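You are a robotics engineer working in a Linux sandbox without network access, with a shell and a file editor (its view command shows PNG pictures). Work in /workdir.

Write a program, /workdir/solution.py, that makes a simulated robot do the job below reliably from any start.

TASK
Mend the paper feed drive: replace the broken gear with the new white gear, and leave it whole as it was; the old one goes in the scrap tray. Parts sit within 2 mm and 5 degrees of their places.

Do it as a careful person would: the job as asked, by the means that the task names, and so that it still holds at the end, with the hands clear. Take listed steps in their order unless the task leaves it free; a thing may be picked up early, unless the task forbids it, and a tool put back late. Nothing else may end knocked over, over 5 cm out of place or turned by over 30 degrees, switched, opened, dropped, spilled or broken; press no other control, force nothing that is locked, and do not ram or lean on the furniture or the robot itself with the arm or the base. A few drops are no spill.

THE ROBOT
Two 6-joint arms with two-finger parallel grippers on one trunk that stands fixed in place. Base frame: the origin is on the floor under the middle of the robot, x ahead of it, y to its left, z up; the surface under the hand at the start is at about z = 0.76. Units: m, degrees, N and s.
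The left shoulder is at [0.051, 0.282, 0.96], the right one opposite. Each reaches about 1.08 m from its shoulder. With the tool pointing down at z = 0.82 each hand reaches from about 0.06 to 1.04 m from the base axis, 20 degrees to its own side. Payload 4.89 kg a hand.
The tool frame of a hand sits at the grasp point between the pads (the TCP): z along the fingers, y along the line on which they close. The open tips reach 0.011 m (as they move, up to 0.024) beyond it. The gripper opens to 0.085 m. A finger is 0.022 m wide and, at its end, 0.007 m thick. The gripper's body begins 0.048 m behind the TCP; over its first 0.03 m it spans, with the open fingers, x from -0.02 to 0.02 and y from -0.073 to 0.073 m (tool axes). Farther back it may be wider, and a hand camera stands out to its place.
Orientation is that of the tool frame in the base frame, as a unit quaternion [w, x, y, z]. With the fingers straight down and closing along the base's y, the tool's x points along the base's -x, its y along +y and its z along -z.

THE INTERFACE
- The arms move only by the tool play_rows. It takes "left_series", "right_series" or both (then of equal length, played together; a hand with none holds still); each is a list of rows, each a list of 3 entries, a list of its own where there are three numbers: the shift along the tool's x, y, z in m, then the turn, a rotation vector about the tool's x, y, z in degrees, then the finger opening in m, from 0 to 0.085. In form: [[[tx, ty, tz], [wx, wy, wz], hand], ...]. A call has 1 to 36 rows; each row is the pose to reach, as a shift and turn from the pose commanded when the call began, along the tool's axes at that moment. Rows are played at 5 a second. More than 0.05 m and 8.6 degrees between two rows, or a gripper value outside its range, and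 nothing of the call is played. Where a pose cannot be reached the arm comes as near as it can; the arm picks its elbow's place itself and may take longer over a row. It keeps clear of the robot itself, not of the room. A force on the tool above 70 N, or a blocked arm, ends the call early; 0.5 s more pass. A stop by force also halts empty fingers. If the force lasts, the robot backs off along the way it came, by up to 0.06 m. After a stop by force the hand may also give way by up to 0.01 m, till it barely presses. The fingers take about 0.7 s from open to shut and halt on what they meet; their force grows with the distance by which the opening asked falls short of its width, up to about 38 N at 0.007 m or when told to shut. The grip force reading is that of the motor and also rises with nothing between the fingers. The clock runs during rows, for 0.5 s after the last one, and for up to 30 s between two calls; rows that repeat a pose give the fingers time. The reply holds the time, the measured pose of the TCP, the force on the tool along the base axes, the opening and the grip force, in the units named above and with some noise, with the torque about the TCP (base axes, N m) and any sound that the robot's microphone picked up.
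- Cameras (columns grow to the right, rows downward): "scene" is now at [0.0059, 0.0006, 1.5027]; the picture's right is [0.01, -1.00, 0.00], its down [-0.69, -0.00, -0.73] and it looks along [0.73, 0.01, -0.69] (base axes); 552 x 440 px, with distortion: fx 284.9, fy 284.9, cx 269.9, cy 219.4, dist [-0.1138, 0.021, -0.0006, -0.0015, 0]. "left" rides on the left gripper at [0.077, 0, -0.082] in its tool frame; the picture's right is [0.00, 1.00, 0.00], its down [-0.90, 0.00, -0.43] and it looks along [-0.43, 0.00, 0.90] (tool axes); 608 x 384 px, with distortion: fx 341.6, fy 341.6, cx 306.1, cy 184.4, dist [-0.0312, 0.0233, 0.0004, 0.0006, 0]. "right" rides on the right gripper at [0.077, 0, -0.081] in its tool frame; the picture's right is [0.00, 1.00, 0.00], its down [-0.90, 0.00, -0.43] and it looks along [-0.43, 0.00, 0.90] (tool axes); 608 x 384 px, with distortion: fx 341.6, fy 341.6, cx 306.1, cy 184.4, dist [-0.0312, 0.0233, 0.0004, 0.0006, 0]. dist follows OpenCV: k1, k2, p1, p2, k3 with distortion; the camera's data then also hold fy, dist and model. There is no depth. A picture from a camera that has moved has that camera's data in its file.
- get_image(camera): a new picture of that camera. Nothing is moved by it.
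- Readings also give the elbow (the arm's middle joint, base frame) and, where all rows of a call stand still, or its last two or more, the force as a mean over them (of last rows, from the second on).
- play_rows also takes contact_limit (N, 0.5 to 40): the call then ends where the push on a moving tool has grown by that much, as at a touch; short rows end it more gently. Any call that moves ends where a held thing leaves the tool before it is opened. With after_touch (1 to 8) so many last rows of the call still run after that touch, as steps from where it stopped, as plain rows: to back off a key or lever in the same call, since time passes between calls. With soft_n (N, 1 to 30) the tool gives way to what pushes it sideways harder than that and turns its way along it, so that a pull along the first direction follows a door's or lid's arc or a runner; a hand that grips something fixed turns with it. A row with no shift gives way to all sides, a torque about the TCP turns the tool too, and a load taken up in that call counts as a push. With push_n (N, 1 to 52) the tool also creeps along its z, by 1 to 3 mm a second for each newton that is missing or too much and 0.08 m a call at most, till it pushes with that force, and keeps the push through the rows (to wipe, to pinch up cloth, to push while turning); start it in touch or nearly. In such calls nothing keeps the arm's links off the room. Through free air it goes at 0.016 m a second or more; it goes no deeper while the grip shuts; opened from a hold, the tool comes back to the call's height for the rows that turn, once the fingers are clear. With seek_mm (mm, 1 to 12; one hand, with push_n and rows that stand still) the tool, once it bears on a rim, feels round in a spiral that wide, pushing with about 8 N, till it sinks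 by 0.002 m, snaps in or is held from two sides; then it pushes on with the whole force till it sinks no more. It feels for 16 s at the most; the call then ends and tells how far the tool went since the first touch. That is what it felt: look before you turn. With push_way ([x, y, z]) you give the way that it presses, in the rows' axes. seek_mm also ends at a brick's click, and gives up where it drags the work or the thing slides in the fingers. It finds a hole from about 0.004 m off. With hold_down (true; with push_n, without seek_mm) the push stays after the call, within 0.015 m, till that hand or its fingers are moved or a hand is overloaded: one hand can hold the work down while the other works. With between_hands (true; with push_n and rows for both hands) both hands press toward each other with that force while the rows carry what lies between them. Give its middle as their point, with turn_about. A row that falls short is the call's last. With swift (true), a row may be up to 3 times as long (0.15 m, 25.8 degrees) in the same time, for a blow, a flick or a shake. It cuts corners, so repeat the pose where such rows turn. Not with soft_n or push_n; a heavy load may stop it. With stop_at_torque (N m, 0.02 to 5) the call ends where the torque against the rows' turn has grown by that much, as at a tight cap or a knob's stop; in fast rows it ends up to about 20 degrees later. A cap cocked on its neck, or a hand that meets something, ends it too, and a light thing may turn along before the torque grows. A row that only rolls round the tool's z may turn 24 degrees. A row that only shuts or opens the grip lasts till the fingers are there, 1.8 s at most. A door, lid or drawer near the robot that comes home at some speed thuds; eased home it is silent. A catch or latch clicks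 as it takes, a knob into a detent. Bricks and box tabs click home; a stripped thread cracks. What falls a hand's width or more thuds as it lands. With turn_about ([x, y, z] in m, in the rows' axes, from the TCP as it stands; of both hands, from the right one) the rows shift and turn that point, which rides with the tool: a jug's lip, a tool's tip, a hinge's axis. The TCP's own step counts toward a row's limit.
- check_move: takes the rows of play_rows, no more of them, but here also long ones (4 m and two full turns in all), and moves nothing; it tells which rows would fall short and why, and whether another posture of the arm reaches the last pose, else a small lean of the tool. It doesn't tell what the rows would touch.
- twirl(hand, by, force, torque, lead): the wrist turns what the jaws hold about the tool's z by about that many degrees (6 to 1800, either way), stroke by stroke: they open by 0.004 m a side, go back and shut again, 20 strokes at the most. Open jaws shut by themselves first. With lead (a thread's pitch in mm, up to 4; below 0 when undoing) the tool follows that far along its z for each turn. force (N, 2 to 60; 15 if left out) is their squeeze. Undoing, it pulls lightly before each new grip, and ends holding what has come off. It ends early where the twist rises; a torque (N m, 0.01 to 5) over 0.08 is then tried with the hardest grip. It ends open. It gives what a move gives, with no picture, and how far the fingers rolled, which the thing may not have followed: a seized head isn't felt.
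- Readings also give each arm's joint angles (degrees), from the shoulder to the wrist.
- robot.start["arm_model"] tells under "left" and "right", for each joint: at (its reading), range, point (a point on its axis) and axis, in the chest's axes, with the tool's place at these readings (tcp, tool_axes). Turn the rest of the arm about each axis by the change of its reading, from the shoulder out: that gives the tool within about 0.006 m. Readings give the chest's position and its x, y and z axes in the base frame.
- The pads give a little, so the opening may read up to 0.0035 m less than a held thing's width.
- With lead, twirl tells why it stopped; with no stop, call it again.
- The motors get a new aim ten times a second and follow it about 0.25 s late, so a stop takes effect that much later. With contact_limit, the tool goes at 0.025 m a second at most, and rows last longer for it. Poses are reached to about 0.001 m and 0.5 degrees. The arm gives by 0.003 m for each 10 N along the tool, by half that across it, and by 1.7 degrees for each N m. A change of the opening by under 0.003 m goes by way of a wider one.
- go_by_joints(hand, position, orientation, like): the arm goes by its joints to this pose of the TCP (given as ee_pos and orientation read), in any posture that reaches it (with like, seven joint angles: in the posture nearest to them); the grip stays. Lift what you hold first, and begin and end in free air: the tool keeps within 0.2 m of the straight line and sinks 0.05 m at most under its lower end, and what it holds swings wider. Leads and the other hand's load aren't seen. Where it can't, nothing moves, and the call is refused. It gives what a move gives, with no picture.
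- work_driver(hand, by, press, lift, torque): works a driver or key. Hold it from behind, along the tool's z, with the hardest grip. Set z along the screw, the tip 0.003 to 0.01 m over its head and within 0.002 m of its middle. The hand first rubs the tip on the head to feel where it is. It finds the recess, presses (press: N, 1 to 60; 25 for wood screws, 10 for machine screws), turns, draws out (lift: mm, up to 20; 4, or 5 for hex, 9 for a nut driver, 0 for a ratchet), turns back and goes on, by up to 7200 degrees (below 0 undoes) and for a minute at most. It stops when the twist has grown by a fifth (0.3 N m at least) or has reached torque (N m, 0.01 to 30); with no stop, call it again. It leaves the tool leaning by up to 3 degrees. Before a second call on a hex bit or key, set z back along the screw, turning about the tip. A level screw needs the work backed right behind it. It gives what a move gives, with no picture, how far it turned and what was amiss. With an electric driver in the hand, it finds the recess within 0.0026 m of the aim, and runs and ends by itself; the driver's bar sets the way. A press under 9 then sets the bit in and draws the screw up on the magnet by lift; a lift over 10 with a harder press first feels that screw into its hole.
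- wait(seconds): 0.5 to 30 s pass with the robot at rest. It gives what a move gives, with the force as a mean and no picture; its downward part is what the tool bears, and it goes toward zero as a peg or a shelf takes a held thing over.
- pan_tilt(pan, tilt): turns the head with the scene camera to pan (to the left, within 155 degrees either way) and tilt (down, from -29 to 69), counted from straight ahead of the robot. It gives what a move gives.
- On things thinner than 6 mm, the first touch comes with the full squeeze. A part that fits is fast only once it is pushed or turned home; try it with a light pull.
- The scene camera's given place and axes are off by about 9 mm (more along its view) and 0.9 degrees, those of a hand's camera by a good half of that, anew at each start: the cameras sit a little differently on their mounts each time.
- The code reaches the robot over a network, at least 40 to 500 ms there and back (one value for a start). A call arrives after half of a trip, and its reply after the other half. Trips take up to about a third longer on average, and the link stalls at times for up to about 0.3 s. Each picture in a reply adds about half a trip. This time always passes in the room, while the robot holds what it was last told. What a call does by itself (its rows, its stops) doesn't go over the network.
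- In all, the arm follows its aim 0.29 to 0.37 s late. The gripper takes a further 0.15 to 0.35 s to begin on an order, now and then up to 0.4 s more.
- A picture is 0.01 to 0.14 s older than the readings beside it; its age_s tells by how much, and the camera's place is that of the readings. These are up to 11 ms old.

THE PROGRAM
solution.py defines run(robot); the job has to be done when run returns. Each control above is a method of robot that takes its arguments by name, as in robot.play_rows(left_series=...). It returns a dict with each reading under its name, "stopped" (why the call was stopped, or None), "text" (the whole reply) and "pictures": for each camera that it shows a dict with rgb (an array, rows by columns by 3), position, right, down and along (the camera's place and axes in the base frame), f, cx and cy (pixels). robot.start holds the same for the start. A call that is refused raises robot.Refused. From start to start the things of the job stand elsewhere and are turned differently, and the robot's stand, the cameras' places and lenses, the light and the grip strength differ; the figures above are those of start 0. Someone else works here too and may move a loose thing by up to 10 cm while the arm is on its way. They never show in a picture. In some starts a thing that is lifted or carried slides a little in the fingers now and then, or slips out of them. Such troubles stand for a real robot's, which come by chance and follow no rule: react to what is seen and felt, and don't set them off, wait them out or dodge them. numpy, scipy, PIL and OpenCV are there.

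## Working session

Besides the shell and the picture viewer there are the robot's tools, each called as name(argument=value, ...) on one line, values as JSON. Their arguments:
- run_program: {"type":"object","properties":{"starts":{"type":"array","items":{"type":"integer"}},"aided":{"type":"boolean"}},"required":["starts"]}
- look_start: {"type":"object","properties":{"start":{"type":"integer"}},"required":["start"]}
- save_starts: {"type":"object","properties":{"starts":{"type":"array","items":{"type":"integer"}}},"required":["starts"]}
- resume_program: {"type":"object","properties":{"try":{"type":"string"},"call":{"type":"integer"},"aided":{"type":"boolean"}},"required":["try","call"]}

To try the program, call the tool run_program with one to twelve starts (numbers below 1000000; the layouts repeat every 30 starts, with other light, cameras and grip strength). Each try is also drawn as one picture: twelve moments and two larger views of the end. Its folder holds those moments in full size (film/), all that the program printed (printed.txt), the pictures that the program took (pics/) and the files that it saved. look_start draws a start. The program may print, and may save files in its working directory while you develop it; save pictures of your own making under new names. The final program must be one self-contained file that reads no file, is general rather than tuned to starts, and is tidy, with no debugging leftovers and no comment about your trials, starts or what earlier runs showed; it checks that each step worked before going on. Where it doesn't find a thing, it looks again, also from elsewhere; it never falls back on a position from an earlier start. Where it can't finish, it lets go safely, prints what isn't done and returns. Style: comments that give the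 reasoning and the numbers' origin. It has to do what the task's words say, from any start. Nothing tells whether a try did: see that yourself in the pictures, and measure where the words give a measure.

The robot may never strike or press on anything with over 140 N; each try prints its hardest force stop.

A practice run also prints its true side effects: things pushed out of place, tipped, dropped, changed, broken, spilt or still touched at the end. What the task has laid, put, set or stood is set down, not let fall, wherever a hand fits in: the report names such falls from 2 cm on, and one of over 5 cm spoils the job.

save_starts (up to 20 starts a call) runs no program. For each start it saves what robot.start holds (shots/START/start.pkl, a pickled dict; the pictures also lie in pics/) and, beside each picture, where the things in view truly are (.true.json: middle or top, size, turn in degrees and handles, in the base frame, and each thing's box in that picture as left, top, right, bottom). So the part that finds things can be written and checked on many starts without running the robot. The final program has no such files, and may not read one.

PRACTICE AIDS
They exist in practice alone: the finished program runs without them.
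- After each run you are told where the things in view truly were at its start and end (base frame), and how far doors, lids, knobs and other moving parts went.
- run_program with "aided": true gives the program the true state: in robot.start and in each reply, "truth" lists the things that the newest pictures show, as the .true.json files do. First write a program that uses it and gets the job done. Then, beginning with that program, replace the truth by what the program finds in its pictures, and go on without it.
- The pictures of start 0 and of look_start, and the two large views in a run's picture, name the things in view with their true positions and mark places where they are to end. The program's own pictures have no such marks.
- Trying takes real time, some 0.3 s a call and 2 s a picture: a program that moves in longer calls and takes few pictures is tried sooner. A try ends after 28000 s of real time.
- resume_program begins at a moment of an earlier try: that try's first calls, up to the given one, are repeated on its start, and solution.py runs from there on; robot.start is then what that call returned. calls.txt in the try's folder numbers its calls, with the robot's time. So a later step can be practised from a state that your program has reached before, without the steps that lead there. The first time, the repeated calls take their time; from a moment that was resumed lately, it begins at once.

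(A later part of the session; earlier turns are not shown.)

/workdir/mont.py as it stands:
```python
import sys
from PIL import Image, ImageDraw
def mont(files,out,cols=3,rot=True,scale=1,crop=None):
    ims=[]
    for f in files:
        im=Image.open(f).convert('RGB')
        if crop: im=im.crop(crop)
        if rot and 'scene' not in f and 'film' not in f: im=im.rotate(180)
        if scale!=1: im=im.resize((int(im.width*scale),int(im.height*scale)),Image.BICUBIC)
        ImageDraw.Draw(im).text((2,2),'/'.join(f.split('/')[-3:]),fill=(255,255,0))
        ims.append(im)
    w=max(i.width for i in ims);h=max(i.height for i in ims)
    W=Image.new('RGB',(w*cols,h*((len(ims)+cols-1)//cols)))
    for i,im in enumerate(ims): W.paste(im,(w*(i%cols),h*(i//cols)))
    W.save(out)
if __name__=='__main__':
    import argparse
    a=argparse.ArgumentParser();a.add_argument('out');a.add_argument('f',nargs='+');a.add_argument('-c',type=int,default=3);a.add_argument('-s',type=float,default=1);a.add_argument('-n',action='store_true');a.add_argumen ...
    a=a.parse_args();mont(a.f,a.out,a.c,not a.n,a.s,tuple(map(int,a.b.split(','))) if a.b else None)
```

run_program(starts=[3,4,5,6,7,8,9,10], aided=true)

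```text
start 3: the program ran to its end; ended at 215 s after 114 calls; force stops 0; side effects: none; picture: runs/013_start3/film.png
truly, at the start (base frame, m): black gear middle [0.79, 0.143, 0.81], turned -90.0 degrees; white gear middle [0.689, 0.349, 0.777], turned -90.0 degrees; blue gear middle [0.79, 0.088, 0.816], turned -90.0 degrees; clear gear cover middle [0.79, 0.12, 0.82], turned -90.0 degrees; broken gear middle [0.79, 0.116, 0.814], turned -90.0 degrees; scrap tray top [0.699, 0.119, 0.767], turned 0.0 degrees; gear peg board middle [0.727, 0.387, 0.768], turned -90.0 degrees; leaflet middle [0.977, 0.27, 0.893], turned -87.0 degrees
truly, at the end (base frame, m): black gear middle [0.79, 0.143, 0.81], turned -90.0 degrees; white gear middle [0.79, 0.116, 0.814], turned -91.0 degrees; blue gear middle [0.79, 0.088, 0.817], turned -90.0 degrees; clear gear cover middle [0.79, 0.12, 0.82], turned -90.0 degrees; broken gear middle [0.698, 0.118, 0.778], turned -90.0 degrees; scrap tray top [0.699, 0.119, 0.767], turned 0.0 degrees; scrap tray middle [0.698, 0.119, 0.775], turned 0.0 degrees; leaflet middle [0.977, 0.27, 0.893], turned -87.0 degrees; gear peg board middle [0.728, 0.387, 0.768], turned -90.0 degrees; printer module middle [0.908, -0.219, 0.779], turned 88.0 degrees; printer module middle [0.976, -0.22, 0.779], turned 89.0 degrees; green module tray middle [1.18, 0.03, 0.769], turned -90.0 degrees; tested printer module middle [1.192, 0.03, 0.78], turned -91.0 degrees; printer module middle [1.043, -0.218, 0.779], turned 90.0 degrees
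 0.8482] err [-0.1 -0.4  0.1] F [ 0.4 -1.7  0. ] T [ 0.   -0.03  0.02] w 0.0438 []
      off [ 0.   0.2 22.1]
   l seat t 178.7 p [0.7899 0.0875 0.8258] err [-0.2 -0.6  2.7] F [-1.5  0.1  6.3] T [0. 0. 0.] w 0.0438 []
      off [-0.1  0.  -0.3]
   l open t 180.8 p [0.7899 0.0875 0.8258] err [-0.2 -0.6  2.7] F [ 0.9 -0.5  0.1] T [ 0.    0.   -0.02] w 0.0574 []
       blue after blue [0.79, 0.088, 0.817] yaw -90.0 tilt 0 [0.803, 0.83]  in hand [ 0.3 -0.1 66. ]
PLAN cover back
   l hover t 187.2 p [0.6664 0.241  0.8249] err [ 1.4  1.  -0.4] F [-0.3 -0.2  0.7] T [ 0.01  0.01 -0.01] w 0.0768 []
       cover before cover [0.665, 0.24, 0.778] yaw -90.0 tilt 0 [0.76, 0.795]  in hand [-0.9 -1.3 64.9]
   l down t 190.5 p [0.6644 0.2403 0.7808] err [-0.6  0.3 -0.5] F [-0.8 -0.6 -0.2] T [ 0.02  0.   -0.04] w 0.0768 []
   l aligned t 190.5 p [0.6644 0.2403 0.7808] err [-0.6  0.3 -0.5] F [-0.8 -0.6 -0.2] T [ 0.02  0.   -0.04] w 0.0768 []
   l grip t 193.2 p [0.6646 0.2402 0.7811] err [-0.4  0.2 -0.2] F [-0.3  0.3  0.3] T [ 0.01 -0.01  0.02] w 0.0543 []
   l lift t 195.2 p [0.6652 0.2398 0.793 ] err [ 0.2 -0.2 -0.3] F [-0.6 -0.5 -1.5] T [0.   0.03 0.  ] w 0.0543 []
   l lift t 197.3 p [0.6648 0.2394 0.8247] err [-0.2 -0.6 -0.6] F [ 0.1 -0.3 -0.8] T [0.   0.   0.04] w 0.0543 []
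       cover lifted cover [0.665, 0.24, 0.821] yaw -90.0 tilt 0 [0.804, 0.839]  in hand [ 0.6  0.2 20.7]
   l carry t 200.9 p [0.7911 0.1201 0.8625] err [ 1.1  0.1 -0.8] F [ 0.3 -0.6 -0.1] T [ 0.    0.02 -0.01] w 0.0543 []
       cover carried cover [0.791, 0.12, 0.859] yaw -90.0 tilt 0 [0.841, 0.877]  in hand [-0.1 -0.1 21.5]
   l ready t 203.9 p [0.7902 0.1199 0.8362] err [ 0.2 -0.1  0.9] F [-0.2  0.7  0.2] T [-0.01 -0.01  0.02] w 0.0543 []
       cover ready cover [0.79, 0.12, 0.833] yaw -90.0 tilt 0 [0.815, 0.851]  in hand [ 0.1 -0.2 21.2]
   l seat t 207.8 p [0.7899 0.12   0.8231] err [-0.1  0.   4.8] F [-2.5  0.4  9.2] T [-0.01  0.05 -0.1 ] w 0.0543 ['heard: snap']
      off [-0.1  0.  -0.2]
   l open t 210.0 p [0.7899 0.12   0.8231] err [-0.1  0.   4.8] F [-0.2  0.1  0.1] T [ 0.02  0.02 -0.01] w 0.0762 []
       cover after cover [0.79, 0.12, 0.82] yaw -90.0 tilt 0 [0.802, 0.838]  in hand [ 0.2 -0.1 62.1]
       end cover [0.79, 0.12, 0.82] yaw -90.0 tilt 0 [0.802, 0.838]  in hand [  0.4  -0.4 112. ]
       end blue [0.79, 0.088, 0.817] yaw -90.0 tilt 0 [0.803, 0.83]  in hand [-31.6  -0.4 111. ]
       end new [0.79, 0.116, 0.814] yaw -91.0 tilt 0 [0.803, 0.825]  in hand [ -3.6  -0.4 111. ]

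start 4: the program ran to its end; ended at 186 s after 112 calls; force stops 0; side effects: none; picture: runs/013_start4/film.png
truly, at the start (base frame, m): black gear middle [0.84, -0.007, 0.81], turned -90.0 degrees; white gear middle [0.735, 0.212, 0.777], turned -120.0 degrees; blue gear middle [0.84, -0.062, 0.816], turned -90.0 degrees; clear gear cover middle [0.84, -0.03, 0.82], turned -90.0 degrees; broken gear middle [0.84, -0.034, 0.814], turned -90.0 degrees; scrap tray top [0.737, -0.04, 0.767], turned -129.0 degrees; gear peg board middle [0.788, 0.226, 0.768], turned -120.0 degrees; scrap tray middle [0.736, -0.04, 0.775], turned -129.0 degrees; leaflet middle [1.004, 0.13, 0.893], turned -91.0 degrees
truly, at the end (base frame, m): black gear middle [0.84, -0.007, 0.81], turned -90.0 degrees; white gear middle [0.84, -0.034, 0.814], turned -121.0 degrees; blue gear middle [0.84, -0.063, 0.816], turned -90.0 degrees; clear gear cover middle [0.84, -0.03, 0.82], turned -90.0 degrees; broken gear middle [0.735, -0.04, 0.778], turned -129.0 degrees; scrap tray top [0.737, -0.04, 0.767], turned -129.0 degrees; scrap tray middle [0.736, -0.04, 0.775], turned -129.0 degrees; leaflet middle [1.004, 0.13, 0.893], turned -91.0 degrees; gear peg board middle [0.788, 0.226, 0.768], turned -121.0 degrees; printer module middle [0.958, -0.369, 0.779], turned 88.0 degrees; small module board middle [0.977, -0.369, 0.786], turned 88.0 degrees; printer module middle [1.026, -0.37, 0.779], turned 89.0 degrees; green module tray middle [1.23, -0.12, 0.769], turned -90.0 degrees; tested printer module middle [1.242, -0.12, 0.78], turned -92.0 degrees; printer module middle [1.093, -0.369, 0.779], turned 90.0 degrees
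0.06    0.8282] err [ 0.5 -0.2  3.5] F [-0.8  1.6  7.6] T [ 0.03  0.01 -0.04] w 0.0442 []
      off [0.  0.9 0.5]
   l open t 155.4 p [ 0.8399 -0.06    0.8283] err [ 0.4 -0.2  3.6] F [0.2 0.1 0. ] T [-0.02 -0.01  0.  ] w 0.0577 []
       blue after blue [0.84, -0.063, 0.816] yaw -90.0 tilt 0 [0.803, 0.83]  in hand [ 9.4 -0.3 67.6]
PLAN cover back
   l hover t 161.0 p [ 0.7123 -0.1886  0.8249] err [-1.7  0.4 -1.3] F [0.2 0.  0.4] T [-0.02  0.    0.03] w 0.077 []
       cover before cover [0.714, -0.189, 0.778] yaw -90.0 tilt 0 [0.76, 0.795]  in hand [ 5.4  1.4 64.7]
   l down t 163.9 p [ 0.7133 -0.1894  0.7823] err [-0.7 -0.4  0.1] F [-0.4 -0.5  0. ] T [-0.02  0.   -0.04] w 0.077 []
   l aligned t 163.9 p [ 0.7133 -0.1894  0.7823] err [-0.7 -0.4  0.1] F [-0.4 -0.5  0. ] T [-0.02  0.   -0.04] w 0.077 []
   l grip t 166.3 p [ 0.7135 -0.1894  0.7827] err [-0.5 -0.4  0.5] F [-0.6 -0.7 -0.2] T [ 0.01 -0.02 -0.02] w 0.0543 []
   l lift t 168.0 p [ 0.715  -0.1897  0.7939] err [ 1.  -0.7 -0.3] F [-0.1 -0.6  0.4] T [ 0.   -0.01  0.01] w 0.0543 []
   l lift t 169.9 p [ 0.7136 -0.189   0.8263] err [-0.4 -0.   0.1] F [ 0.8 -0.1 -1. ] T [ 0.02 -0.01  0.  ] w 0.0543 []
       cover lifted cover [0.714, -0.188, 0.821] yaw -90.0 tilt 0 [0.804, 0.839]  in hand [ 3.   0.4 22.1]
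   l carry t 173.2 p [ 0.8406 -0.0297  0.8631] err [ 0.6  0.3 -1.1] F [ 0.  -0.5  0.2] T [ 0.02 -0.02  0.02] w 0.0543 []
       cover carried cover [0.841, -0.029, 0.858] yaw -90.0 tilt 0 [0.841, 0.876]  in hand [ 2.6  0.4 22. ]
   l ready t 175.6 p [ 0.8396 -0.031   0.8361] err [-0.4 -1.  -0.1] F [-0.5  0.1 -0.1] T [-0.02 -0.01  0.  ] w 0.0543 []
       cover ready cover [0.84, -0.03, 0.831] yaw -90.0 tilt 0 [0.814, 0.849]  in hand [ 3.   0.4 21.9]
   l seat t 179.2 p [ 0.8402 -0.0309  0.8246] err [0. 0. 0.] F [ 6.1  0.4 -1.3] T [-0.62  0.66  0.26] w 0.0543 ['heard: snap', 'stopped in row 13 (left hand): the force on the tool changed by as much as was asked; the ']
      off [ 0.2 -0.9  0.4]
   l open t 181.9 p [ 0.8402 -0.0309  0.8245] err [ 0.   0.  -0.1] F [ 0.3  0.  -1.4] T [ 0.   -0.01  0.02] w 0.0765 []
       cover after cover [0.84, -0.03, 0.82] yaw -90.0 tilt 0 [0.802, 0.838]  in hand [ 7.1 -0.1 67.3]
       end cover [0.84, -0.03, 0.82] yaw -90.0 tilt 0 [0.802, 0.838]  in hand [ 12.3   0.1 118. ]
       end blue [0.84, -0.063, 0.816] yaw -90.0 tilt 0 [0.803, 0.83]  in hand [-20.7   0.1 120.1]
       end new [0.84, -0.034, 0.814] yaw -121.0 tilt 0 [0.803, 0.825]  in hand [  8.2   0.1 117.3]

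start 5: the program ran to its end; ended at 166 s after 101 calls; force stops 0; side effects: none; picture: runs/013_start5/film.png
truly, at the start (base frame, m): black gear middle [0.79, -0.007, 0.81], turned -90.0 degrees; white gear middle [0.628, 0.17, 0.777], turned -93.0 degrees; blue gear middle [0.79, -0.062, 0.816], turned -90.0 degrees; clear gear cover middle [0.79, -0.03, 0.82], turned -90.0 degrees; broken gear middle [0.79, -0.034, 0.814], turned -90.0 degrees; scrap tray top [0.692, -0.289, 0.764], turned -70.0 degrees; scrap tray middle [0.692, -0.289, 0.772], turned -70.0 degrees; printer module middle [0.908, -0.369, 0.779], turned 88.0 degrees; gear peg board middle [0.668, 0.206, 0.768], turned -93.0 degrees; small module board middle [0.927, -0.369, 0.786], turned 88.0 degrees; printer module middle [0.909, -0.449, 0.779], turned 88.0 degrees; small module board middle [0.928, -0.45, 0.786], turned 88.0 degrees; printer module middle [0.976, -0.37, 0.779], turned 89.0 degrees; small module board middle [0.995, -0.371, 0.786], turned 89.0 degrees; printer module middle [0.975, -0.45, 0.779], turned 90.0 degrees
truly, at the end (base frame, m): black gear middle [0.79, -0.007, 0.81], turned -90.0 degrees; white gear middle [0.79, -0.033, 0.814], turned -93.0 degrees; blue gear middle [0.712, 0.141, 0.778], turned -49.0 degrees; clear gear cover middle [0.664, -0.03, 0.778], turned -90.0 degrees; broken gear middle [0.693, -0.289, 0.775], turned -70.0 degrees; scrap tray top [0.692, -0.289, 0.764], turned -70.0 degrees; leaflet middle [0.944, 0.081, 0.893], turned -88.0 degrees; gear peg board middle [0.667, 0.205, 0.768], turned -93.0 degrees; scrap tray middle [0.692, -0.289, 0.772], turned -70.0 degrees
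1, 0.853]  in hand [ 0.1 -0.1 22.9]
   r enter t 135.5 p [ 0.7903 -0.0335  0.8422] err [ 0.3  0.2 -1.2] F [-0.3  1.2 -0.9] T [ 0.    0.01 -0.02] w 0.0392 []
      off [ 0.3  0.3 15.3]
   r seat t 137.8 p [ 0.7901 -0.033   0.8261] err [0.1 0.7 2.2] F [-1.  -1.2  5.4] T [0.   0.01 0.03] w 0.0392 []
      off [ 0.1  0.8 -0.8]
   r open t 139.7 p [ 0.7901 -0.033   0.8261] err [0.1 0.7 2.2] F [-0.6 -0.5 -0.1] T [ 0.03  0.   -0.02] w 0.0517 []
       new after new [0.79, -0.033, 0.814] yaw -93.0 tilt 0 [0.803, 0.825]  in hand [-0.5  0.3 66.4]
PLAN blue back
   l hover t 151.6 p [0.7036 0.1664 0.8308] err [-0.4  0.4 -2.3] F [-0.3 -0.1 -0.2] T [0.01 0.01 0.  ] w 0.057 []
       blue before blue [0.704, 0.166, 0.779] yaw -90.0 tilt 0 [0.766, 0.793]  in hand [-0.5  0.3 64.8]
   l down t 154.5 p [0.7039 0.1675 0.7867] err [-0.1  1.5 -2.4] F [-1.   0.3 -0.3] T [-0.03  0.    0.02] w 0.057 []
   l aligned t 155.6 p [0.7036 0.1658 0.7887] err [-0.4 -0.2 -0.4] F [-0.1 -1.2  0.8] T [-0.01  0.   -0.02] w 0.057 []
   l grip t 157.3 p [0.7039 0.1657 0.7886] err [-0.1 -0.3 -0.5] F [-0.8 -0.2  2.1] T [ 0.02  0.   -0.02] w 0.044 []
   l lift t 159.1 p [0.7038 0.1658 0.8005] err [-0.2 -0.2 -0.6] F [ 0.3 -0.1 -0.3] T [-0.02 -0.02 -0.04] w 0.044 []
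   l lift t 161.0 p [0.7043 0.166  0.8336] err [0.3 0.  0.5] F [0.6 0.3 0. ] T [ 0.   -0.01 -0.01] w 0.044 []
       blue lifted blue [0.704, 0.165, 0.824] yaw -90.0 tilt 0 [0.811, 0.838]  in hand [-1.  -0.3 22.6]
   l carry t 163.1 p [0.7363 0.0773 0.8696] err [0. 0. 0.] F [-1.   0.4  0.6] T [-0.12 -0.08  0.01] w 0.0 ['stopped in row 8 (left hand): the held thing left the tool; the commanded pose is now the ']
       blue carried blue [0.712, 0.141, 0.778] yaw -49.0 tilt 54 [0.745, 0.811]  in hand [ 63.3 -23.8 124.9]
ABORT dropped
       abort cover [0.664, -0.03, 0.778] yaw -90.0 tilt 0 [0.76, 0.795]  in hand [-111.2  -69.1  230. ]
       abort blue [0.712, 0.141, 0.778] yaw -49.0 tilt 54 [0.745, 0.811]  in hand [ 59.7 -21.  245.5]
       abort old [0.693, -0.289, 0.775] yaw -70.0 tilt 0 [0.764, 0.786]  in hand [-370.2  -40.2  224.3]
       abort new [0.79, -0.033, 0.814] yaw -93.0 tilt 0 [0.803, 0.825]  in hand [-114.    56.5  185.9]
       abort board [0.667, 0.205, 0.768] yaw -93.0 tilt 0 [0.76, 0.776]  in hand [123.8 -66.1 231.3]
       abort tray [0.692, -0.289, 0.772] yaw -70.0 tilt 0 [0.76, 0.784]  in hand [-370.2  -41.2  228.3]
       abort black [0.79, -0.007, 0.81] yaw -90.0 tilt 0 [0.803, 0.817]  in hand [-88.   56.5 186. ]

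start 6: the program ran to its end; ended at 209 s after 112 calls; force stops 0; side effects: none; picture: runs/013_start6/film.png
truly, at the start (base frame, m): black gear middle [0.79, 0.143, 0.81], turned -90.0 degrees; white gear middle [0.677, 0.357, 0.777], turned -94.0 degrees; blue gear middle [0.79, 0.088, 0.816], turned -90.0 degrees; clear gear cover middle [0.79, 0.12, 0.82], turned -90.0 degrees; broken gear middle [0.79, 0.116, 0.814], turned -90.0 degrees; scrap tray top [0.695, 0.033, 0.767], turned 58.0 degrees; gear peg board middle [0.718, 0.392, 0.768], turned -94.0 degrees; scrap tray middle [0.695, 0.033, 0.775], turned 58.0 degrees
truly, at the end (base frame, m): black gear middle [0.79, 0.143, 0.81], turned -90.0 degrees; white gear middle [0.79, 0.116, 0.814], turned -94.0 degrees; blue gear middle [0.79, 0.088, 0.816], turned -90.0 degrees; clear gear cover middle [0.79, 0.12, 0.82], turned -90.0 degrees; broken gear middle [0.695, 0.033, 0.778], turned -122.0 degrees; scrap tray top [0.695, 0.033, 0.767], turned 58.0 degrees; scrap tray middle [0.695, 0.033, 0.775], turned 58.0 degrees; leaflet middle [0.98, 0.255, 0.893], turned -89.0 degrees; gear peg board middle [0.718, 0.392, 0.768], turned -94.0 degrees; printer module middle [0.908, -0.219, 0.779], turned 88.0 degrees; printer module middle [0.976, -0.22, 0.779], turned 89.0 degrees; green module tray middle [1.18, 0.03, 0.769], turned -90.0 degrees; tested printer module middle [1.192, 0.03, 0.78], turned -91.0 degrees; printer module middle [1.043, -0.218, 0.779], turned 90.0 degrees
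']
      off [-0.5  1.   0.9]
   l seat t 173.0 p [0.7896 0.0885 0.827 ] err [0. 0. 0.] F [ 0.  -0.1  1.1] T [ 0.05  0.   -0.01] w 0.0439 ['stopped in row 3 (left hand): the force on the tool changed by as much as was asked; the c']
      off [-0.4  1.   0.9]
   l open t 175.0 p [0.7895 0.0884 0.827 ] err [-0.1 -0.1  0. ] F [ 0.4 -0.3  0. ] T [0.05 0.   0.04] w 0.0577 []
       blue after blue [0.79, 0.088, 0.816] yaw -90.0 tilt 0 [0.803, 0.83]  in hand [ 0.2 -0.5 70.6]
PLAN cover back
   l hover t 181.1 p [0.6637 0.1801 0.824 ] err [-1.3 -0.9 -1.3] F [ 0.2 -0.4  0.2] T [ 0.03  0.02 -0.01] w 0.0768 []
       cover before cover [0.665, 0.181, 0.778] yaw -90.0 tilt 0 [0.76, 0.795]  in hand [ 1.  1. 64.]
   l down t 184.5 p [0.665  0.1802 0.7805] err [ 0.  -0.8 -0.8] F [0.7 0.5 0. ] T [ 0.    0.01 -0.03] w 0.0768 []
   l aligned t 184.5 p [0.665  0.1802 0.7805] err [ 0.  -0.8 -0.8] F [0.7 0.5 0. ] T [ 0.    0.01 -0.03] w 0.0768 []
   l grip t 187.4 p [0.6651 0.1805 0.7809] err [ 0.1 -0.5 -0.4] F [-0.4  0.9  0.1] T [ 0.   -0.02 -0.02] w 0.0544 []
   l lift t 189.3 p [0.665  0.181  0.7925] err [ 0.   0.  -0.8] F [-0.2  0.2 -1.3] T [-0.02  0.01 -0.03] w 0.0544 []
   l lift t 191.4 p [0.665  0.1819 0.8255] err [0.  0.9 0.2] F [-0.9  0.2 -0.2] T [0.   0.04 0.01] w 0.0544 []
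       cover lifted cover [0.665, 0.182, 0.822] yaw -90.0 tilt 0 [0.804, 0.84]  in hand [ 0.1 -0.1 21.5]
   l carry t 194.8 p [0.7895 0.1197 0.862 ] err [-0.5 -0.3 -1.3] F [ 0.4  0.8 -0.9] T [ 0.01  0.01 -0.04] w 0.0544 []
       cover carried cover [0.79, 0.12, 0.859] yaw -90.0 tilt 0 [0.841, 0.877]  in hand [ 0.2  0.5 21. ]
   l ready t 197.8 p [0.7905 0.1191 0.835 ] err [ 0.5 -0.9 -0.3] F [ 0.4 -0.5 -0.1] T [ 0.03 -0.05  0.03] w 0.0544 []
       cover ready cover [0.79, 0.119, 0.832] yaw -90.0 tilt 0 [0.814, 0.85]  in hand [-0.2 -0.5 21. ]
   l seat t 201.7 p [0.7901 0.1195 0.8231] err [ 0.1 -0.5  4.8] F [-1.2  1.2  9.6] T [-0.11 -0.01  0.01] w 0.0544 ['heard: snap']
      off [ 0.1 -0.5 -0.2]
   l open t 204.1 p [0.79   0.1196 0.8232] err [ 0.  -0.4  4.9] F [0.  0.8 0. ] T [ 0.   -0.01  0.  ] w 0.0762 []
       cover after cover [0.79, 0.12, 0.82] yaw -90.0 tilt 0 [0.802, 0.838]  in hand [-0.5 -0.2 62.4]
       end cover [0.79, 0.12, 0.82] yaw -90.0 tilt 0 [0.802, 0.838]  in hand [  0.3  -0.7 112.6]
       end blue [0.79, 0.088, 0.816] yaw -90.0 tilt 0 [0.803, 0.83]  in hand [-31.7  -0.6 111.6]
       end new [0.79, 0.116, 0.814] yaw -94.0 tilt 0 [0.803, 0.825]  in hand [ -3.7  -0.7 111.6]

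start 7: the program ran to its end; ended at 181 s after 111 calls; force stops 0; side effects: none; picture: runs/013_start7/film.png
truly, at the start (base frame, m): black gear middle [0.84, 0.143, 0.81], turned -90.0 degrees; white gear middle [0.716, 0.352, 0.777], turned -108.0 degrees; blue gear middle [0.84, 0.088, 0.816], turned -90.0 degrees; clear gear cover middle [0.84, 0.12, 0.82], turned -90.0 degrees; broken gear middle [0.84, 0.116, 0.814], turned -90.0 degrees; scrap tray top [0.745, -0.08, 0.764], turned -94.0 degrees; scrap tray middle [0.745, -0.08, 0.772], turned -94.0 degrees; gear peg board middle [0.764, 0.376, 0.768], turned -108.0 degrees; printer module middle [0.958, -0.219, 0.779], turned 88.0 degrees; small module board middle [0.977, -0.219, 0.786], turned 88.0 degrees; printer module middle [0.959, -0.299, 0.779], turned 88.0 degrees; small module board middle [0.978, -0.3, 0.786], turned 88.0 degrees
truly, at the end (base frame, m): black gear middle [0.84, 0.143, 0.81], turned -90.0 degrees; white gear middle [0.84, 0.117, 0.814], turned -108.0 degrees; blue gear middle [0.84, 0.088, 0.816], turned -90.0 degrees; clear gear cover middle [0.84, 0.12, 0.82], turned -90.0 degrees; broken gear middle [0.745, -0.08, 0.775], turned -94.0 degrees; scrap tray top [0.745, -0.08, 0.764], turned -94.0 degrees; leaflet middle [1.024, 0.256, 0.893], turned -82.0 degrees; scrap tray middle [0.745, -0.08, 0.772], turned -94.0 degrees; gear peg board middle [0.763, 0.377, 0.768], turned -108.0 degrees; printer module middle [0.958, -0.219, 0.779], turned 88.0 degrees; printer module middle [1.026, -0.22, 0.779], turned 89.0 degrees; green module tray middle [1.23, 0.03, 0.769], turned -90.0 degrees; tested printer module middle [1.242, 0.03, 0.78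], turned -92.0 degrees; printer module middle [1.093, -0.219, 0.779], turned 90.0 degrees
1 0.8486] err [-0.3 -0.8  0.5] F [ 1.5 -4.1  0.8] T [-0.06 -0.03  0.01] w 0.044 []
      off [ 0.  -0.4 22.5]
   l seat t 148.9 p [0.8402 0.0869 0.8274] err [-0.1 -0.9  4.3] F [ 0.3 -3.2  6.2] T [0.   0.02 0.02] w 0.044 []
      off [ 0.2 -0.6  1.3]
   l open t 150.9 p [0.8401 0.0868 0.8274] err [-0.2 -1.   4.3] F [0.6 0.2 0.2] T [ 0.01 -0.01  0.  ] w 0.0568 []
       blue after blue [0.84, 0.088, 0.816] yaw -90.0 tilt 0 [0.803, 0.83]  in hand [ 1.   0.3 66.3]
PLAN cover back
   l hover t 156.2 p [0.7139 0.1213 0.8258] err [-1.1  0.3  0.5] F [-1.   0.3  0.1] T [0.   0.   0.02] w 0.0757 []
       cover before cover [0.715, 0.121, 0.778] yaw -90.0 tilt 0 [0.76, 0.795]  in hand [-0.2  1.4 65.8]
   l down t 159.2 p [0.7146 0.1201 0.782 ] err [-0.4 -0.9  0.7] F [ 0.7 -0.7  0.4] T [ 0.02 -0.02  0.01] w 0.0757 []
   l aligned t 159.2 p [0.7146 0.1201 0.782 ] err [-0.4 -0.9  0.7] F [ 0.7 -0.7  0.4] T [ 0.02 -0.02  0.01] w 0.0757 []
   l grip t 161.7 p [0.7146 0.1203 0.7822] err [-0.4 -0.7  0.9] F [-0.3  0.4  4.1] T [-0.29  0.01 -0.02] w 0.0542 []
   l lift t 163.4 p [0.714  0.1212 0.793 ] err [-1.   0.2 -0.3] F [ 0.5 -0.4 -0.6] T [ 0.03 -0.03  0.  ] w 0.0542 []
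   l lift t 165.4 p [0.7149 0.1212 0.8258] err [-0.1  0.2  0.5] F [1.1 0.3 0.1] T [-0.01  0.01  0.02] w 0.0542 []
       cover lifted cover [0.715, 0.122, 0.821] yaw -90.0 tilt 0 [0.804, 0.839]  in hand [ 0.8  0.2 21.8]
   l carry t 168.4 p [0.84   0.1206 0.8632] err [ 0.   0.6 -0.1] F [ 0.3  0.4 -0.9] T [-0.02 -0.03 -0.04] w 0.0542 []
       cover carried cover [0.84, 0.121, 0.859] yaw -90.0 tilt 0 [0.841, 0.876]  in hand [ 0.4  0.1 22.2]
   l ready t 170.9 p [0.8394 0.1201 0.8358] err [-0.6  0.1  0.5] F [-0.5  0.5  0.2] T [0.   0.02 0.  ] w 0.0542 []
       cover ready cover [0.839, 0.12, 0.831] yaw -90.0 tilt 0 [0.814, 0.849]  in hand [-0.1 -0.3 21.8]
   l seat t 174.4 p [0.8399 0.1194 0.8244] err [-0.1 -0.6  6.1] F [ 1.8 -1.9 10.2] T [0.05 0.15 0.03] w 0.0542 ['heard: snap']
      off [-0.1 -0.6  1.1]
   l open t 176.4 p [0.84   0.1194 0.8244] err [ 0.  -0.6  6.1] F [ 0.  -0.4 -0.3] T [ 0.02  0.   -0.02] w 0.0764 []
       cover after cover [0.84, 0.12, 0.82] yaw -90.0 tilt 0 [0.802, 0.838]  in hand [-0.   1.1 61.9]
       end cover [0.84, 0.12, 0.82] yaw -90.0 tilt 0 [0.802, 0.838]  in hand [  0.2   0.6 112.4]
       end blue [0.84, 0.088, 0.816] yaw -90.0 tilt 0 [0.803, 0.83]  in hand [-31.8   0.6 111.4]
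       end new [0.84, 0.117, 0.814] yaw -108.0 tilt 0 [0.803, 0.825]  in hand [ -2.8   0.6 111.4]

start 8: the program ran to its end; ended at 152 s after 90 calls; force stops 0; side effects: none; picture: runs/013_start8/film.png
truly, at the start (base frame, m): black gear middle [0.74, 0.143, 0.81], turned -90.0 degrees; white gear middle [0.645, 0.377, 0.777], turned -123.0 degrees; blue gear middle [0.74, 0.088, 0.816], turned -90.0 degrees; clear gear cover middle [0.74, 0.12, 0.82], turned -90.0 degrees; broken gear middle [0.74, 0.116, 0.814], turned -90.0 degrees; scrap tray top [0.725, -0.111, 0.764], turned -105.0 degrees; gear peg board middle [0.698, 0.388, 0.768], turned -123.0 degrees; scrap tray middle [0.725, -0.111, 0.772], turned -105.0 degrees; leaflet middle [0.926, 0.324, 0.893], turned -86.0 degrees
truly, at the end (base frame, m): black gear middle [0.74, 0.143, 0.81], turned -90.0 degrees; white gear middle [0.74, 0.116, 0.814], turned -123.0 degrees; blue gear middle [0.728, 0.182, 0.815], turned -101.0 degrees; clear gear cover middle [0.615, 0.119, 0.778], turned -90.0 degrees; broken gear middle [0.725, -0.111, 0.775], turned -105.0 degrees; scrap tray top [0.725, -0.111, 0.764], turned -105.0 degrees; scrap tray middle [0.725, -0.111, 0.772], turned -105.0 degrees; leaflet middle [0.926, 0.324, 0.893], turned -86.0 degrees; gear peg board middle [0.698, 0.388, 0.768], turned -123.0 degrees; printer module middle [0.858, -0.219, 0.779], turned 88.0 degrees; small module board middle [0.877, -0.219, 0.786], turned 88.0 degrees; printer module middle [0.926, -0.22, 0.779], turned 89.0 degrees; small module board middle [0.945, -0.22, 0.786], turned 89.0 degrees
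0 tilt 0 [0.829, 0.852]  in hand [ 1.  -0.3 24.5]
   l enter t 126.6 p [0.7403 0.1157 0.8424] err [ 0.5 -0.6 -1. ] F [-0.2  0.1 -0.8] T [-0.05  0.   -0.01] w 0.0386 []
      off [ 0.3 -0.5 15.5]
   l seat t 129.0 p [0.7403 0.1157 0.827 ] err [ 0.5 -0.6  3.1] F [-0.9 -0.1  6.6] T [ 0.    0.06 -0.01] w 0.0386 []
      off [ 0.3 -0.5  0.1]
   l open t 131.0 p [0.7402 0.1157 0.8271] err [ 0.4 -0.6  3.2] F [ 0.5 -1.5 -0.3] T [-0.01 -0.02  0.  ] w 0.0525 []
       new after new [0.74, 0.116, 0.814] yaw -123.0 tilt 0 [0.803, 0.825]  in hand [ 0.5  0.2 65.3]
PLAN blue back
   l hover t 137.0 p [0.7094 0.3349 0.8334] err [ 0.4 -1.1  0.3] F [0.3 0.2 0.1] T [0.02 0.   0.  ] w 0.0576 []
       blue before blue [0.709, 0.336, 0.779] yaw -90.0 tilt 0 [0.766, 0.793]  in hand [ 0.8 -0.3 67.4]
   l down t 140.1 p [0.7098 0.336  0.7893] err [0.8 0.  0.2] F [-0.6  0.2 -0.4] T [0.   0.   0.01] w 0.0576 []
   l aligned t 140.1 p [0.7098 0.336  0.7893] err [0.8 0.  0.2] F [-0.6  0.2 -0.4] T [0.   0.   0.01] w 0.0576 []
   l grip t 142.1 p [0.7098 0.336  0.7894] err [0.8 0.  0.3] F [0.2 0.1 0.4] T [ 0.    0.04 -0.02] w 0.0439 []
   l lift t 143.9 p [0.7101 0.3352 0.8009] err [ 1.1 -0.8 -0.2] F [ 0.4 -0.3 -0.3] T [ 0.02  0.06 -0.01] w 0.0439 []
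   l lift t 145.8 p [0.7084 0.3356 0.8332] err [-0.6 -0.4  0.1] F [-1.  -1.3 -0.6] T [-0.02 -0.01  0.02] w 0.0439 []
       blue lifted blue [0.708, 0.336, 0.823] yaw -91.0 tilt 0 [0.81, 0.837]  in hand [ 0.3 -0.4 23.2]
   l carry t 149.2 p [0.7399 0.1002 0.8684] err [0. 0. 0.] F [ 0.2 -0.8  0.5] T [0.08 0.   0.01] w 0.0 ['stopped in row 13 (left hand): the held thing left the tool; the commanded pose is now the']
       blue carried blue [0.728, 0.182, 0.815] yaw -101.0 tilt 0 [0.802, 0.829]  in hand [ 81.5 -11.6  66.8]
ABORT dropped
       abort cover [0.615, 0.119, 0.778] yaw -90.0 tilt 0 [0.76, 0.795]  in hand [  17.9 -122.   229.7]
       abort blue [0.728, 0.182, 0.815] yaw -101.0 tilt 0 [0.802, 0.829]  in hand [ 80.7  -9.1 187.1]
       abort old [0.725, -0.111, 0.775] yaw -105.0 tilt 0 [0.764, 0.786]  in hand [-212.3  -12.3  225.1]
       abort new [0.74, 0.116, 0.814] yaw -123.0 tilt 0 [0.803, 0.825]  in hand [ 14.7   2.8 186. ]
       abort board [0.698, 0.388, 0.768] yaw -123.0 tilt 0 [0.76, 0.776]  in hand [286.8 -38.6 229.2]
       abort tray [0.725, -0.111, 0.772] yaw -105.0 tilt 0 [0.76, 0.784]  in hand [-212.3  -12.3  229.1]
       abort black [0.74, 0.143, 0.81] yaw -90.0 tilt 0 [0.803, 0.817]  in hand [ 41.7   2.8 186. ]

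start 9: the program ran to its end; ended at 188 s after 111 calls; force stops 0; side effects: none; picture: runs/013_start9/film.png
truly, at the start (base frame, m): black gear middle [0.84, 0.043, 0.81], turned -90.0 degrees; white gear middle [0.75, 0.242, 0.777], turned -104.0 degrees; blue gear middle [0.84, -0.012, 0.816], turned -90.0 degrees; clear gear cover middle [0.84, 0.02, 0.82], turned -90.0 degrees; broken gear middle [0.84, 0.016, 0.814], turned -90.0 degrees; scrap tray top [0.728, 0.047, 0.767], turned 120.0 degrees; gear peg board middle [0.797, 0.27, 0.768], turned -104.0 degrees
truly, at the end (base frame, m): black gear middle [0.84, 0.043, 0.81], turned -90.0 degrees; white gear middle [0.84, 0.016, 0.814], turned -104.0 degrees; blue gear middle [0.84, -0.013, 0.816], turned -91.0 degrees; clear gear cover middle [0.84, 0.02, 0.82], turned -90.0 degrees; broken gear middle [0.728, 0.047, 0.778], turned -60.0 degrees; scrap tray top [0.728, 0.047, 0.767], turned 120.0 degrees; scrap tray middle [0.728, 0.047, 0.775], turned 120.0 degrees; leaflet middle [1.017, 0.175, 0.893], turned -93.0 degrees; printer module middle [0.958, -0.319, 0.779], turned 88.0 degrees; small module board middle [0.977, -0.319, 0.786], turned 88.0 degrees; printer module middle [1.026, -0.32, 0.779], turned 89.0 degrees; green module tray middle [1.23, -0.07, 0.769], turned -90.0 degrees; tested printer module middle [1.242, -0.07, 0.78], turned -92.0 degrees; printer module middle [1.093, -0.319, 0.779], turned 90.0 degrees
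-0.2 -0.8] T [-0.01  0.02 -0.03] w 0.044 []
      off [-0.1 -0.1 22.4]
   l seat t 153.9 p [ 0.84   -0.0127  0.8256] err [-0.1  0.3  2.5] F [-0.9  0.8  5.2] T [ 0.04  0.01 -0.01] w 0.044 []
      off [ 0.  -0.2 -0.5]
   l open t 156.2 p [ 0.84   -0.0127  0.8256] err [-0.1  0.3  2.5] F [-0.2  0.5  0.5] T [ 0.   -0.01  0.  ] w 0.0574 []
       blue after blue [0.84, -0.013, 0.816] yaw -91.0 tilt 0 [0.803, 0.83]  in hand [-0.2  0.  66.7]
PLAN cover back
   l hover t 161.9 p [ 0.7149 -0.1193  0.8249] err [-0.1  0.7 -0.4] F [ 0.5  0.2 -0.1] T [-0.01 -0.04 -0.01] w 0.0768 []
       cover before cover [0.715, -0.12, 0.778] yaw -90.0 tilt 0 [0.76, 0.795]  in hand [-0.6  0.  64.9]
   l down t 164.9 p [ 0.7146 -0.1198  0.7818] err [-0.4  0.2  0.5] F [-0.1 -0.1 -0.7] T [0.   0.   0.02] w 0.0768 []
   l aligned t 164.9 p [ 0.7146 -0.1198  0.7818] err [-0.4  0.2  0.5] F [-0.1 -0.1 -0.7] T [0.   0.   0.02] w 0.0768 []
   l grip t 167.6 p [ 0.7146 -0.1197  0.7821] err [-0.4  0.3  0.8] F [-0.4  0.3  0.8] T [-0.01  0.01 -0.03] w 0.0545 []
   l lift t 169.5 p [ 0.7149 -0.1202  0.7935] err [-0.1 -0.2  0.2] F [ 0.9 -0.1 -0.9] T [-0.02  0.02  0.02] w 0.0545 []
   l lift t 171.5 p [ 0.7147 -0.1195  0.8259] err [-0.3  0.5  0.6] F [-1.2 -0.3 -1. ] T [-0.04 -0.03 -0.03] w 0.0545 []
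       cover lifted cover [0.715, -0.119, 0.822] yaw -90.0 tilt 0 [0.804, 0.839]  in hand [ 0.5  0.3 21.9]
   l carry t 174.9 p [0.8399 0.0202 0.8641] err [-0.1  0.2  0.8] F [-0.3 -0.1 -1.4] T [ 0.01 -0.02  0.  ] w 0.0545 []
       cover carried cover [0.84, 0.021, 0.855] yaw -90.0 tilt 0 [0.837, 0.873]  in hand [ 0.8  0.1 27.1]
   l ready t 177.4 p [0.8393 0.0207 0.8411] err [-0.7  0.7 -0. ] F [-0.1 -0.9  0.1] T [-0.02  0.    0.  ] w 0.0545 []
       cover ready cover [0.839, 0.021, 0.832] yaw -90.0 tilt 0 [0.814, 0.85]  in hand [ 0.3 -0.3 27.1]
   l seat t 181.0 p [0.8399 0.0192 0.8291] err [-0.1 -0.8  5. ] F [ 0.1 -2.5  8.6] T [ 0.07  0.15 -0.01] w 0.0545 ['heard: snap']
      off [-0.1 -0.8 -0. ]
   l open t 183.7 p [0.8399 0.0192 0.8292] err [-0.1 -0.8  5.1] F [ 0.6  0.4 -0.3] T [-0.03 -0.02  0.  ] w 0.0764 []
       cover after cover [0.84, 0.02, 0.82] yaw -90.0 tilt 0 [0.802, 0.838]  in hand [-0.   0.5 67.8]
       end cover [0.84, 0.02, 0.82] yaw -90.0 tilt 0 [0.802, 0.838]  in hand [ -0.7   0.2 118.2]
       end blue [0.84, -0.013, 0.816] yaw -91.0 tilt 0 [0.803, 0.83]  in hand [-33.7   0.2 117.2]
       end new [0.84, 0.016, 0.814] yaw -104.0 tilt 0 [0.803, 0.825]  in hand [ -4.7   0.2 117.2]

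start 10: the program ran to its end; ended at 194 s after 112 calls; force stops 0; side effects: none; picture: runs/013_start10/film.png
truly, at the start (base frame, m): black gear middle [0.74, 0.043, 0.81], turned -90.0 degrees; white gear middle [0.656, 0.214, 0.777], turned -98.0 degrees; blue gear middle [0.74, -0.012, 0.816], turned -90.0 degrees; clear gear cover middle [0.74, 0.02, 0.82], turned -90.0 degrees; broken gear middle [0.74, 0.016, 0.814], turned -90.0 degrees; scrap tray top [0.643, -0.192, 0.764], turned -61.0 degrees; scrap tray middle [0.643, -0.192, 0.772], turned -61.0 degrees; gear peg board middle [0.699, 0.246, 0.768], turned -98.0 degrees
truly, at the end (base frame, m): black gear middle [0.74, 0.043, 0.81], turned -90.0 degrees; white gear middle [0.74, 0.016, 0.814], turned -98.0 degrees; blue gear middle [0.74, -0.012, 0.816], turned -90.0 degrees; clear gear cover middle [0.74, 0.02, 0.82], turned -90.0 degrees; broken gear middle [0.643, -0.192, 0.775], turned -61.0 degrees; scrap tray top [0.643, -0.192, 0.764], turned -61.0 degrees; leaflet middle [0.93, 0.205, 0.893], turned -86.0 degrees; scrap tray middle [0.643, -0.192, 0.772], turned -61.0 degrees; gear peg board middle [0.698, 0.246, 0.768], turned -98.0 degrees; printer module middle [0.858, -0.319, 0.779], turned 88.0 degrees; small module board middle [0.877, -0.319, 0.786], turned 88.0 degrees; printer module middle [0.926, -0.32, 0.779], turned 89.0 degrees; small module board middle [0.945, -0.32, 0.786], turned 89.0 degrees; green module tray middle [1.13, -0.07, 0.769], turned -90.0 degrees; tested printer module middle [1.142, -0.07, 0.78], turned -91.0 degrees; printer module middle [0.993, -0.318, 0.779], turned 90.0 degrees
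2  0.8483] err [-0.6  0.   0.2] F [ 1.7  0.5 -0.8] T [ 0.   -0.04  0.01] w 0.044 []
      off [-0.5  0.3 22.2]
   l seat t 160.6 p [ 0.7403 -0.0122  0.8252] err [0.2 0.  2.1] F [-1.3 -0.2  4.4] T [ 0.02 -0.02 -0.03] w 0.044 []
      off [ 0.3  0.3 -0.9]
   l open t 162.7 p [ 0.7403 -0.0122  0.8252] err [0.2 0.  2.1] F [ 0.3  0.7 -0.6] T [ 0.   -0.03  0.04] w 0.0576 []
       blue after blue [0.74, -0.012, 0.816] yaw -90.0 tilt 0 [0.803, 0.83]  in hand [ 0.9 -0.1 65.3]
PLAN cover back
   l hover t 168.2 p [0.6158 0.0198 0.8248] err [-0.2 -0.2 -0.5] F [-0.3  0.4 -0.3] T [ 0.   -0.01 -0.03] w 0.077 []
       cover before cover [0.616, 0.02, 0.778] yaw -90.0 tilt 0 [0.76, 0.795]  in hand [ 0.   0.2 64.8]
   l down t 171.3 p [0.6162 0.0197 0.7815] err [ 0.2 -0.3  0.2] F [-0.6 -0.6 -0.1] T [0.03 0.01 0.03] w 0.077 []
   l aligned t 171.3 p [0.6162 0.0197 0.7815] err [ 0.2 -0.3  0.2] F [-0.6 -0.6 -0.1] T [0.03 0.01 0.03] w 0.077 []
   l grip t 173.4 p [0.6161 0.0196 0.7817] err [ 0.1 -0.4  0.4] F [-0.7  0.1  0.6] T [-0.01  0.04 -0.03] w 0.0543 []
   l lift t 175.3 p [0.6162 0.02   0.7924] err [ 0.2  0.  -0.9] F [-0.4 -0.7 -0.6] T [-0.02 -0.05 -0.01] w 0.0543 []
   l lift t 177.3 p [0.6157 0.0198 0.8245] err [-0.3 -0.2 -0.8] F [-1.5 -0.4  0.6] T [ 0.03 -0.02 -0.01] w 0.0543 []
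       cover lifted cover [0.616, 0.02, 0.821] yaw -90.0 tilt 0 [0.803, 0.838]  in hand [ 0.1  0.3 21.5]
   l carry t 180.5 p [0.739  0.0201 0.8629] err [-1.   0.1 -0.4] F [ 0.1  0.7 -0.5] T [ 0.01 -0.02 -0.01] w 0.0543 []
       cover carried cover [0.739, 0.02, 0.859] yaw -90.0 tilt 0 [0.841, 0.877]  in hand [-0.2 -0.  21.9]
   l ready t 183.2 p [0.7404 0.0209 0.8355] err [0.4 0.9 0.2] F [ 0.2 -0.5 -1. ] T [0.04 0.01 0.02] w 0.0543 []
       cover ready cover [0.74, 0.021, 0.832] yaw -90.0 tilt 0 [0.814, 0.849]  in hand [ 0.1 -0.4 21.5]
   l seat t 186.9 p [0.7399 0.0196 0.8234] err [-0.1 -0.4  5.1] F [-2.1  2.9 10.1] T [ 0.03  0.05 -0.03] w 0.0543 ['heard: snap']
      off [-0.1 -0.4  0.1]
   l open t 189.4 p [0.7399 0.0196 0.8235] err [-0.1 -0.4  5.2] F [0.2 0.1 0.1] T [-0.01 -0.03  0.01] w 0.0765 []
       cover after cover [0.74, 0.02, 0.82] yaw -90.0 tilt 0 [0.802, 0.838]  in hand [ 0.3 -0.1 62.8]
       end cover [0.74, 0.02, 0.82] yaw -90.0 tilt 0 [0.802, 0.838]  in hand [  0.3  -1.  113.6]
       end blue [0.74, -0.012, 0.816] yaw -90.0 tilt 0 [0.803, 0.83]  in hand [-31.7  -1.1 112.6]
       end new [0.74, 0.016, 0.814] yaw -98.0 tilt 0 [0.803, 0.825]  in hand [ -3.7  -1.  112.6]
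```

```bash
cd /workdir; for r in runs/011_* runs/013_*; do echo $r; grep -h "MOVED" $r/printed.txt | cut -c1-200; python - $r <<'E'
import sys,re
L=open(sys.argv[1]+'/printed.txt').read().split('\n')
out=[];last=None
for l in L:
    m=re.search(r'(\w+) (lifted|carried|ready) .*tilt (\d+).*in hand \[(.*)\]',l)
    if m:
        v=[float(x) for x in m[4].split()]
        if m[2]=='lifted': out.append(' | '+m[1])
        out.append('%.0f,%.0f'%(v[0],v[2])+('/t'+m[3] if int(m[3])>1 else ''))
    if 'SEEK' in l: out.append('SEEK')
print(' '.join(out))
E
done; python mont.py pics/a.png $(ls runs/013_start5/pics/*left.png | tail -3) $(ls runs/013_start8/pics/*left.png | tail -3) -c 3
```

```text
runs/011_start1
 | cover -0,22 -0,21  | blue 1,23 2,23 1,22  | old 0,24 1,25  | new -1,24 -1,24 -1,24 SEEK  | blue -1,25 -1,25 -1,25 SEEK  | cover -1,22 -1,23 -0,23
runs/011_start2
 | cover 2,23 2,23  | blue 3,26 3,25 3,25  | old 6,25 6,26  | new 1,26 1,27 1,27  | blue 1,24 1,24 1,24 SEEK  | cover 3,22 3,22 2,22
runs/013_start10
 | cover 1,21 0,21  | blue 1,23 1,24 1,24  | old 1,24 1,24  | new -1,24 -1,24 -1,24  | blue 0,22 -0,22 -0,22  | cover 0,22 -0,22 0,22
runs/013_start3
 | cover 0,22 1,22  | blue 0,23 -0,23 0,23 SEEK  | old -0,25 -0,25  | new -0,26 -1,26 -1,26 SEEK  | blue 0,23 0,23 0,23  | cover 1,21 -0,22 0,21
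runs/013_start4
 | cover 2,22 3,22  | blue 3,24 2,25 3,25 SEEK  | old 1,25 0,26  | new 2,25 2,25 2,25  | blue 2,25 2,25 2,26 SEEK  | cover 3,22 3,22 3,22
runs/013_start5
 | cover 0,21 0,21  | blue 0,23 -0,23 -1,24  | old 0,24 0,23  | new 0,24 -0,23 0,23  | blue -1,23 63,125/t54
runs/013_start6
 | cover 1,22 0,22  | blue 0,24 0,23 0,24  | old 0,24 -0,24  | new 0,24 -0,24 -0,23  | blue -0,24 -0,24 -0,24 SEEK  | cover 0,22 0,21 -0,21
runs/013_start7
 | cover -0,22 -0,22  | blue 1,24 1,23 1,23  | old 0,24 0,25  | new 1,24 1,25 0,25  | blue 0,25 1,24 1,24  | cover 1,22 0,22 -0,22
runs/013_start8
 | cover 0,22 0,22  | blue 1,24 0,23 -0,23  | old 0,24 0,24  | new 1,25 1,25 1,24  | blue 0,23 82,67
runs/013_start9
 | cover 1,21 0,21  | blue 0,24 1,24 1,25  | old 1,25 1,25  | new -0,24 -0,23 0,24  | blue -0,22 -0,22 -0,23  | cover 0,22 1,27 0,27
```

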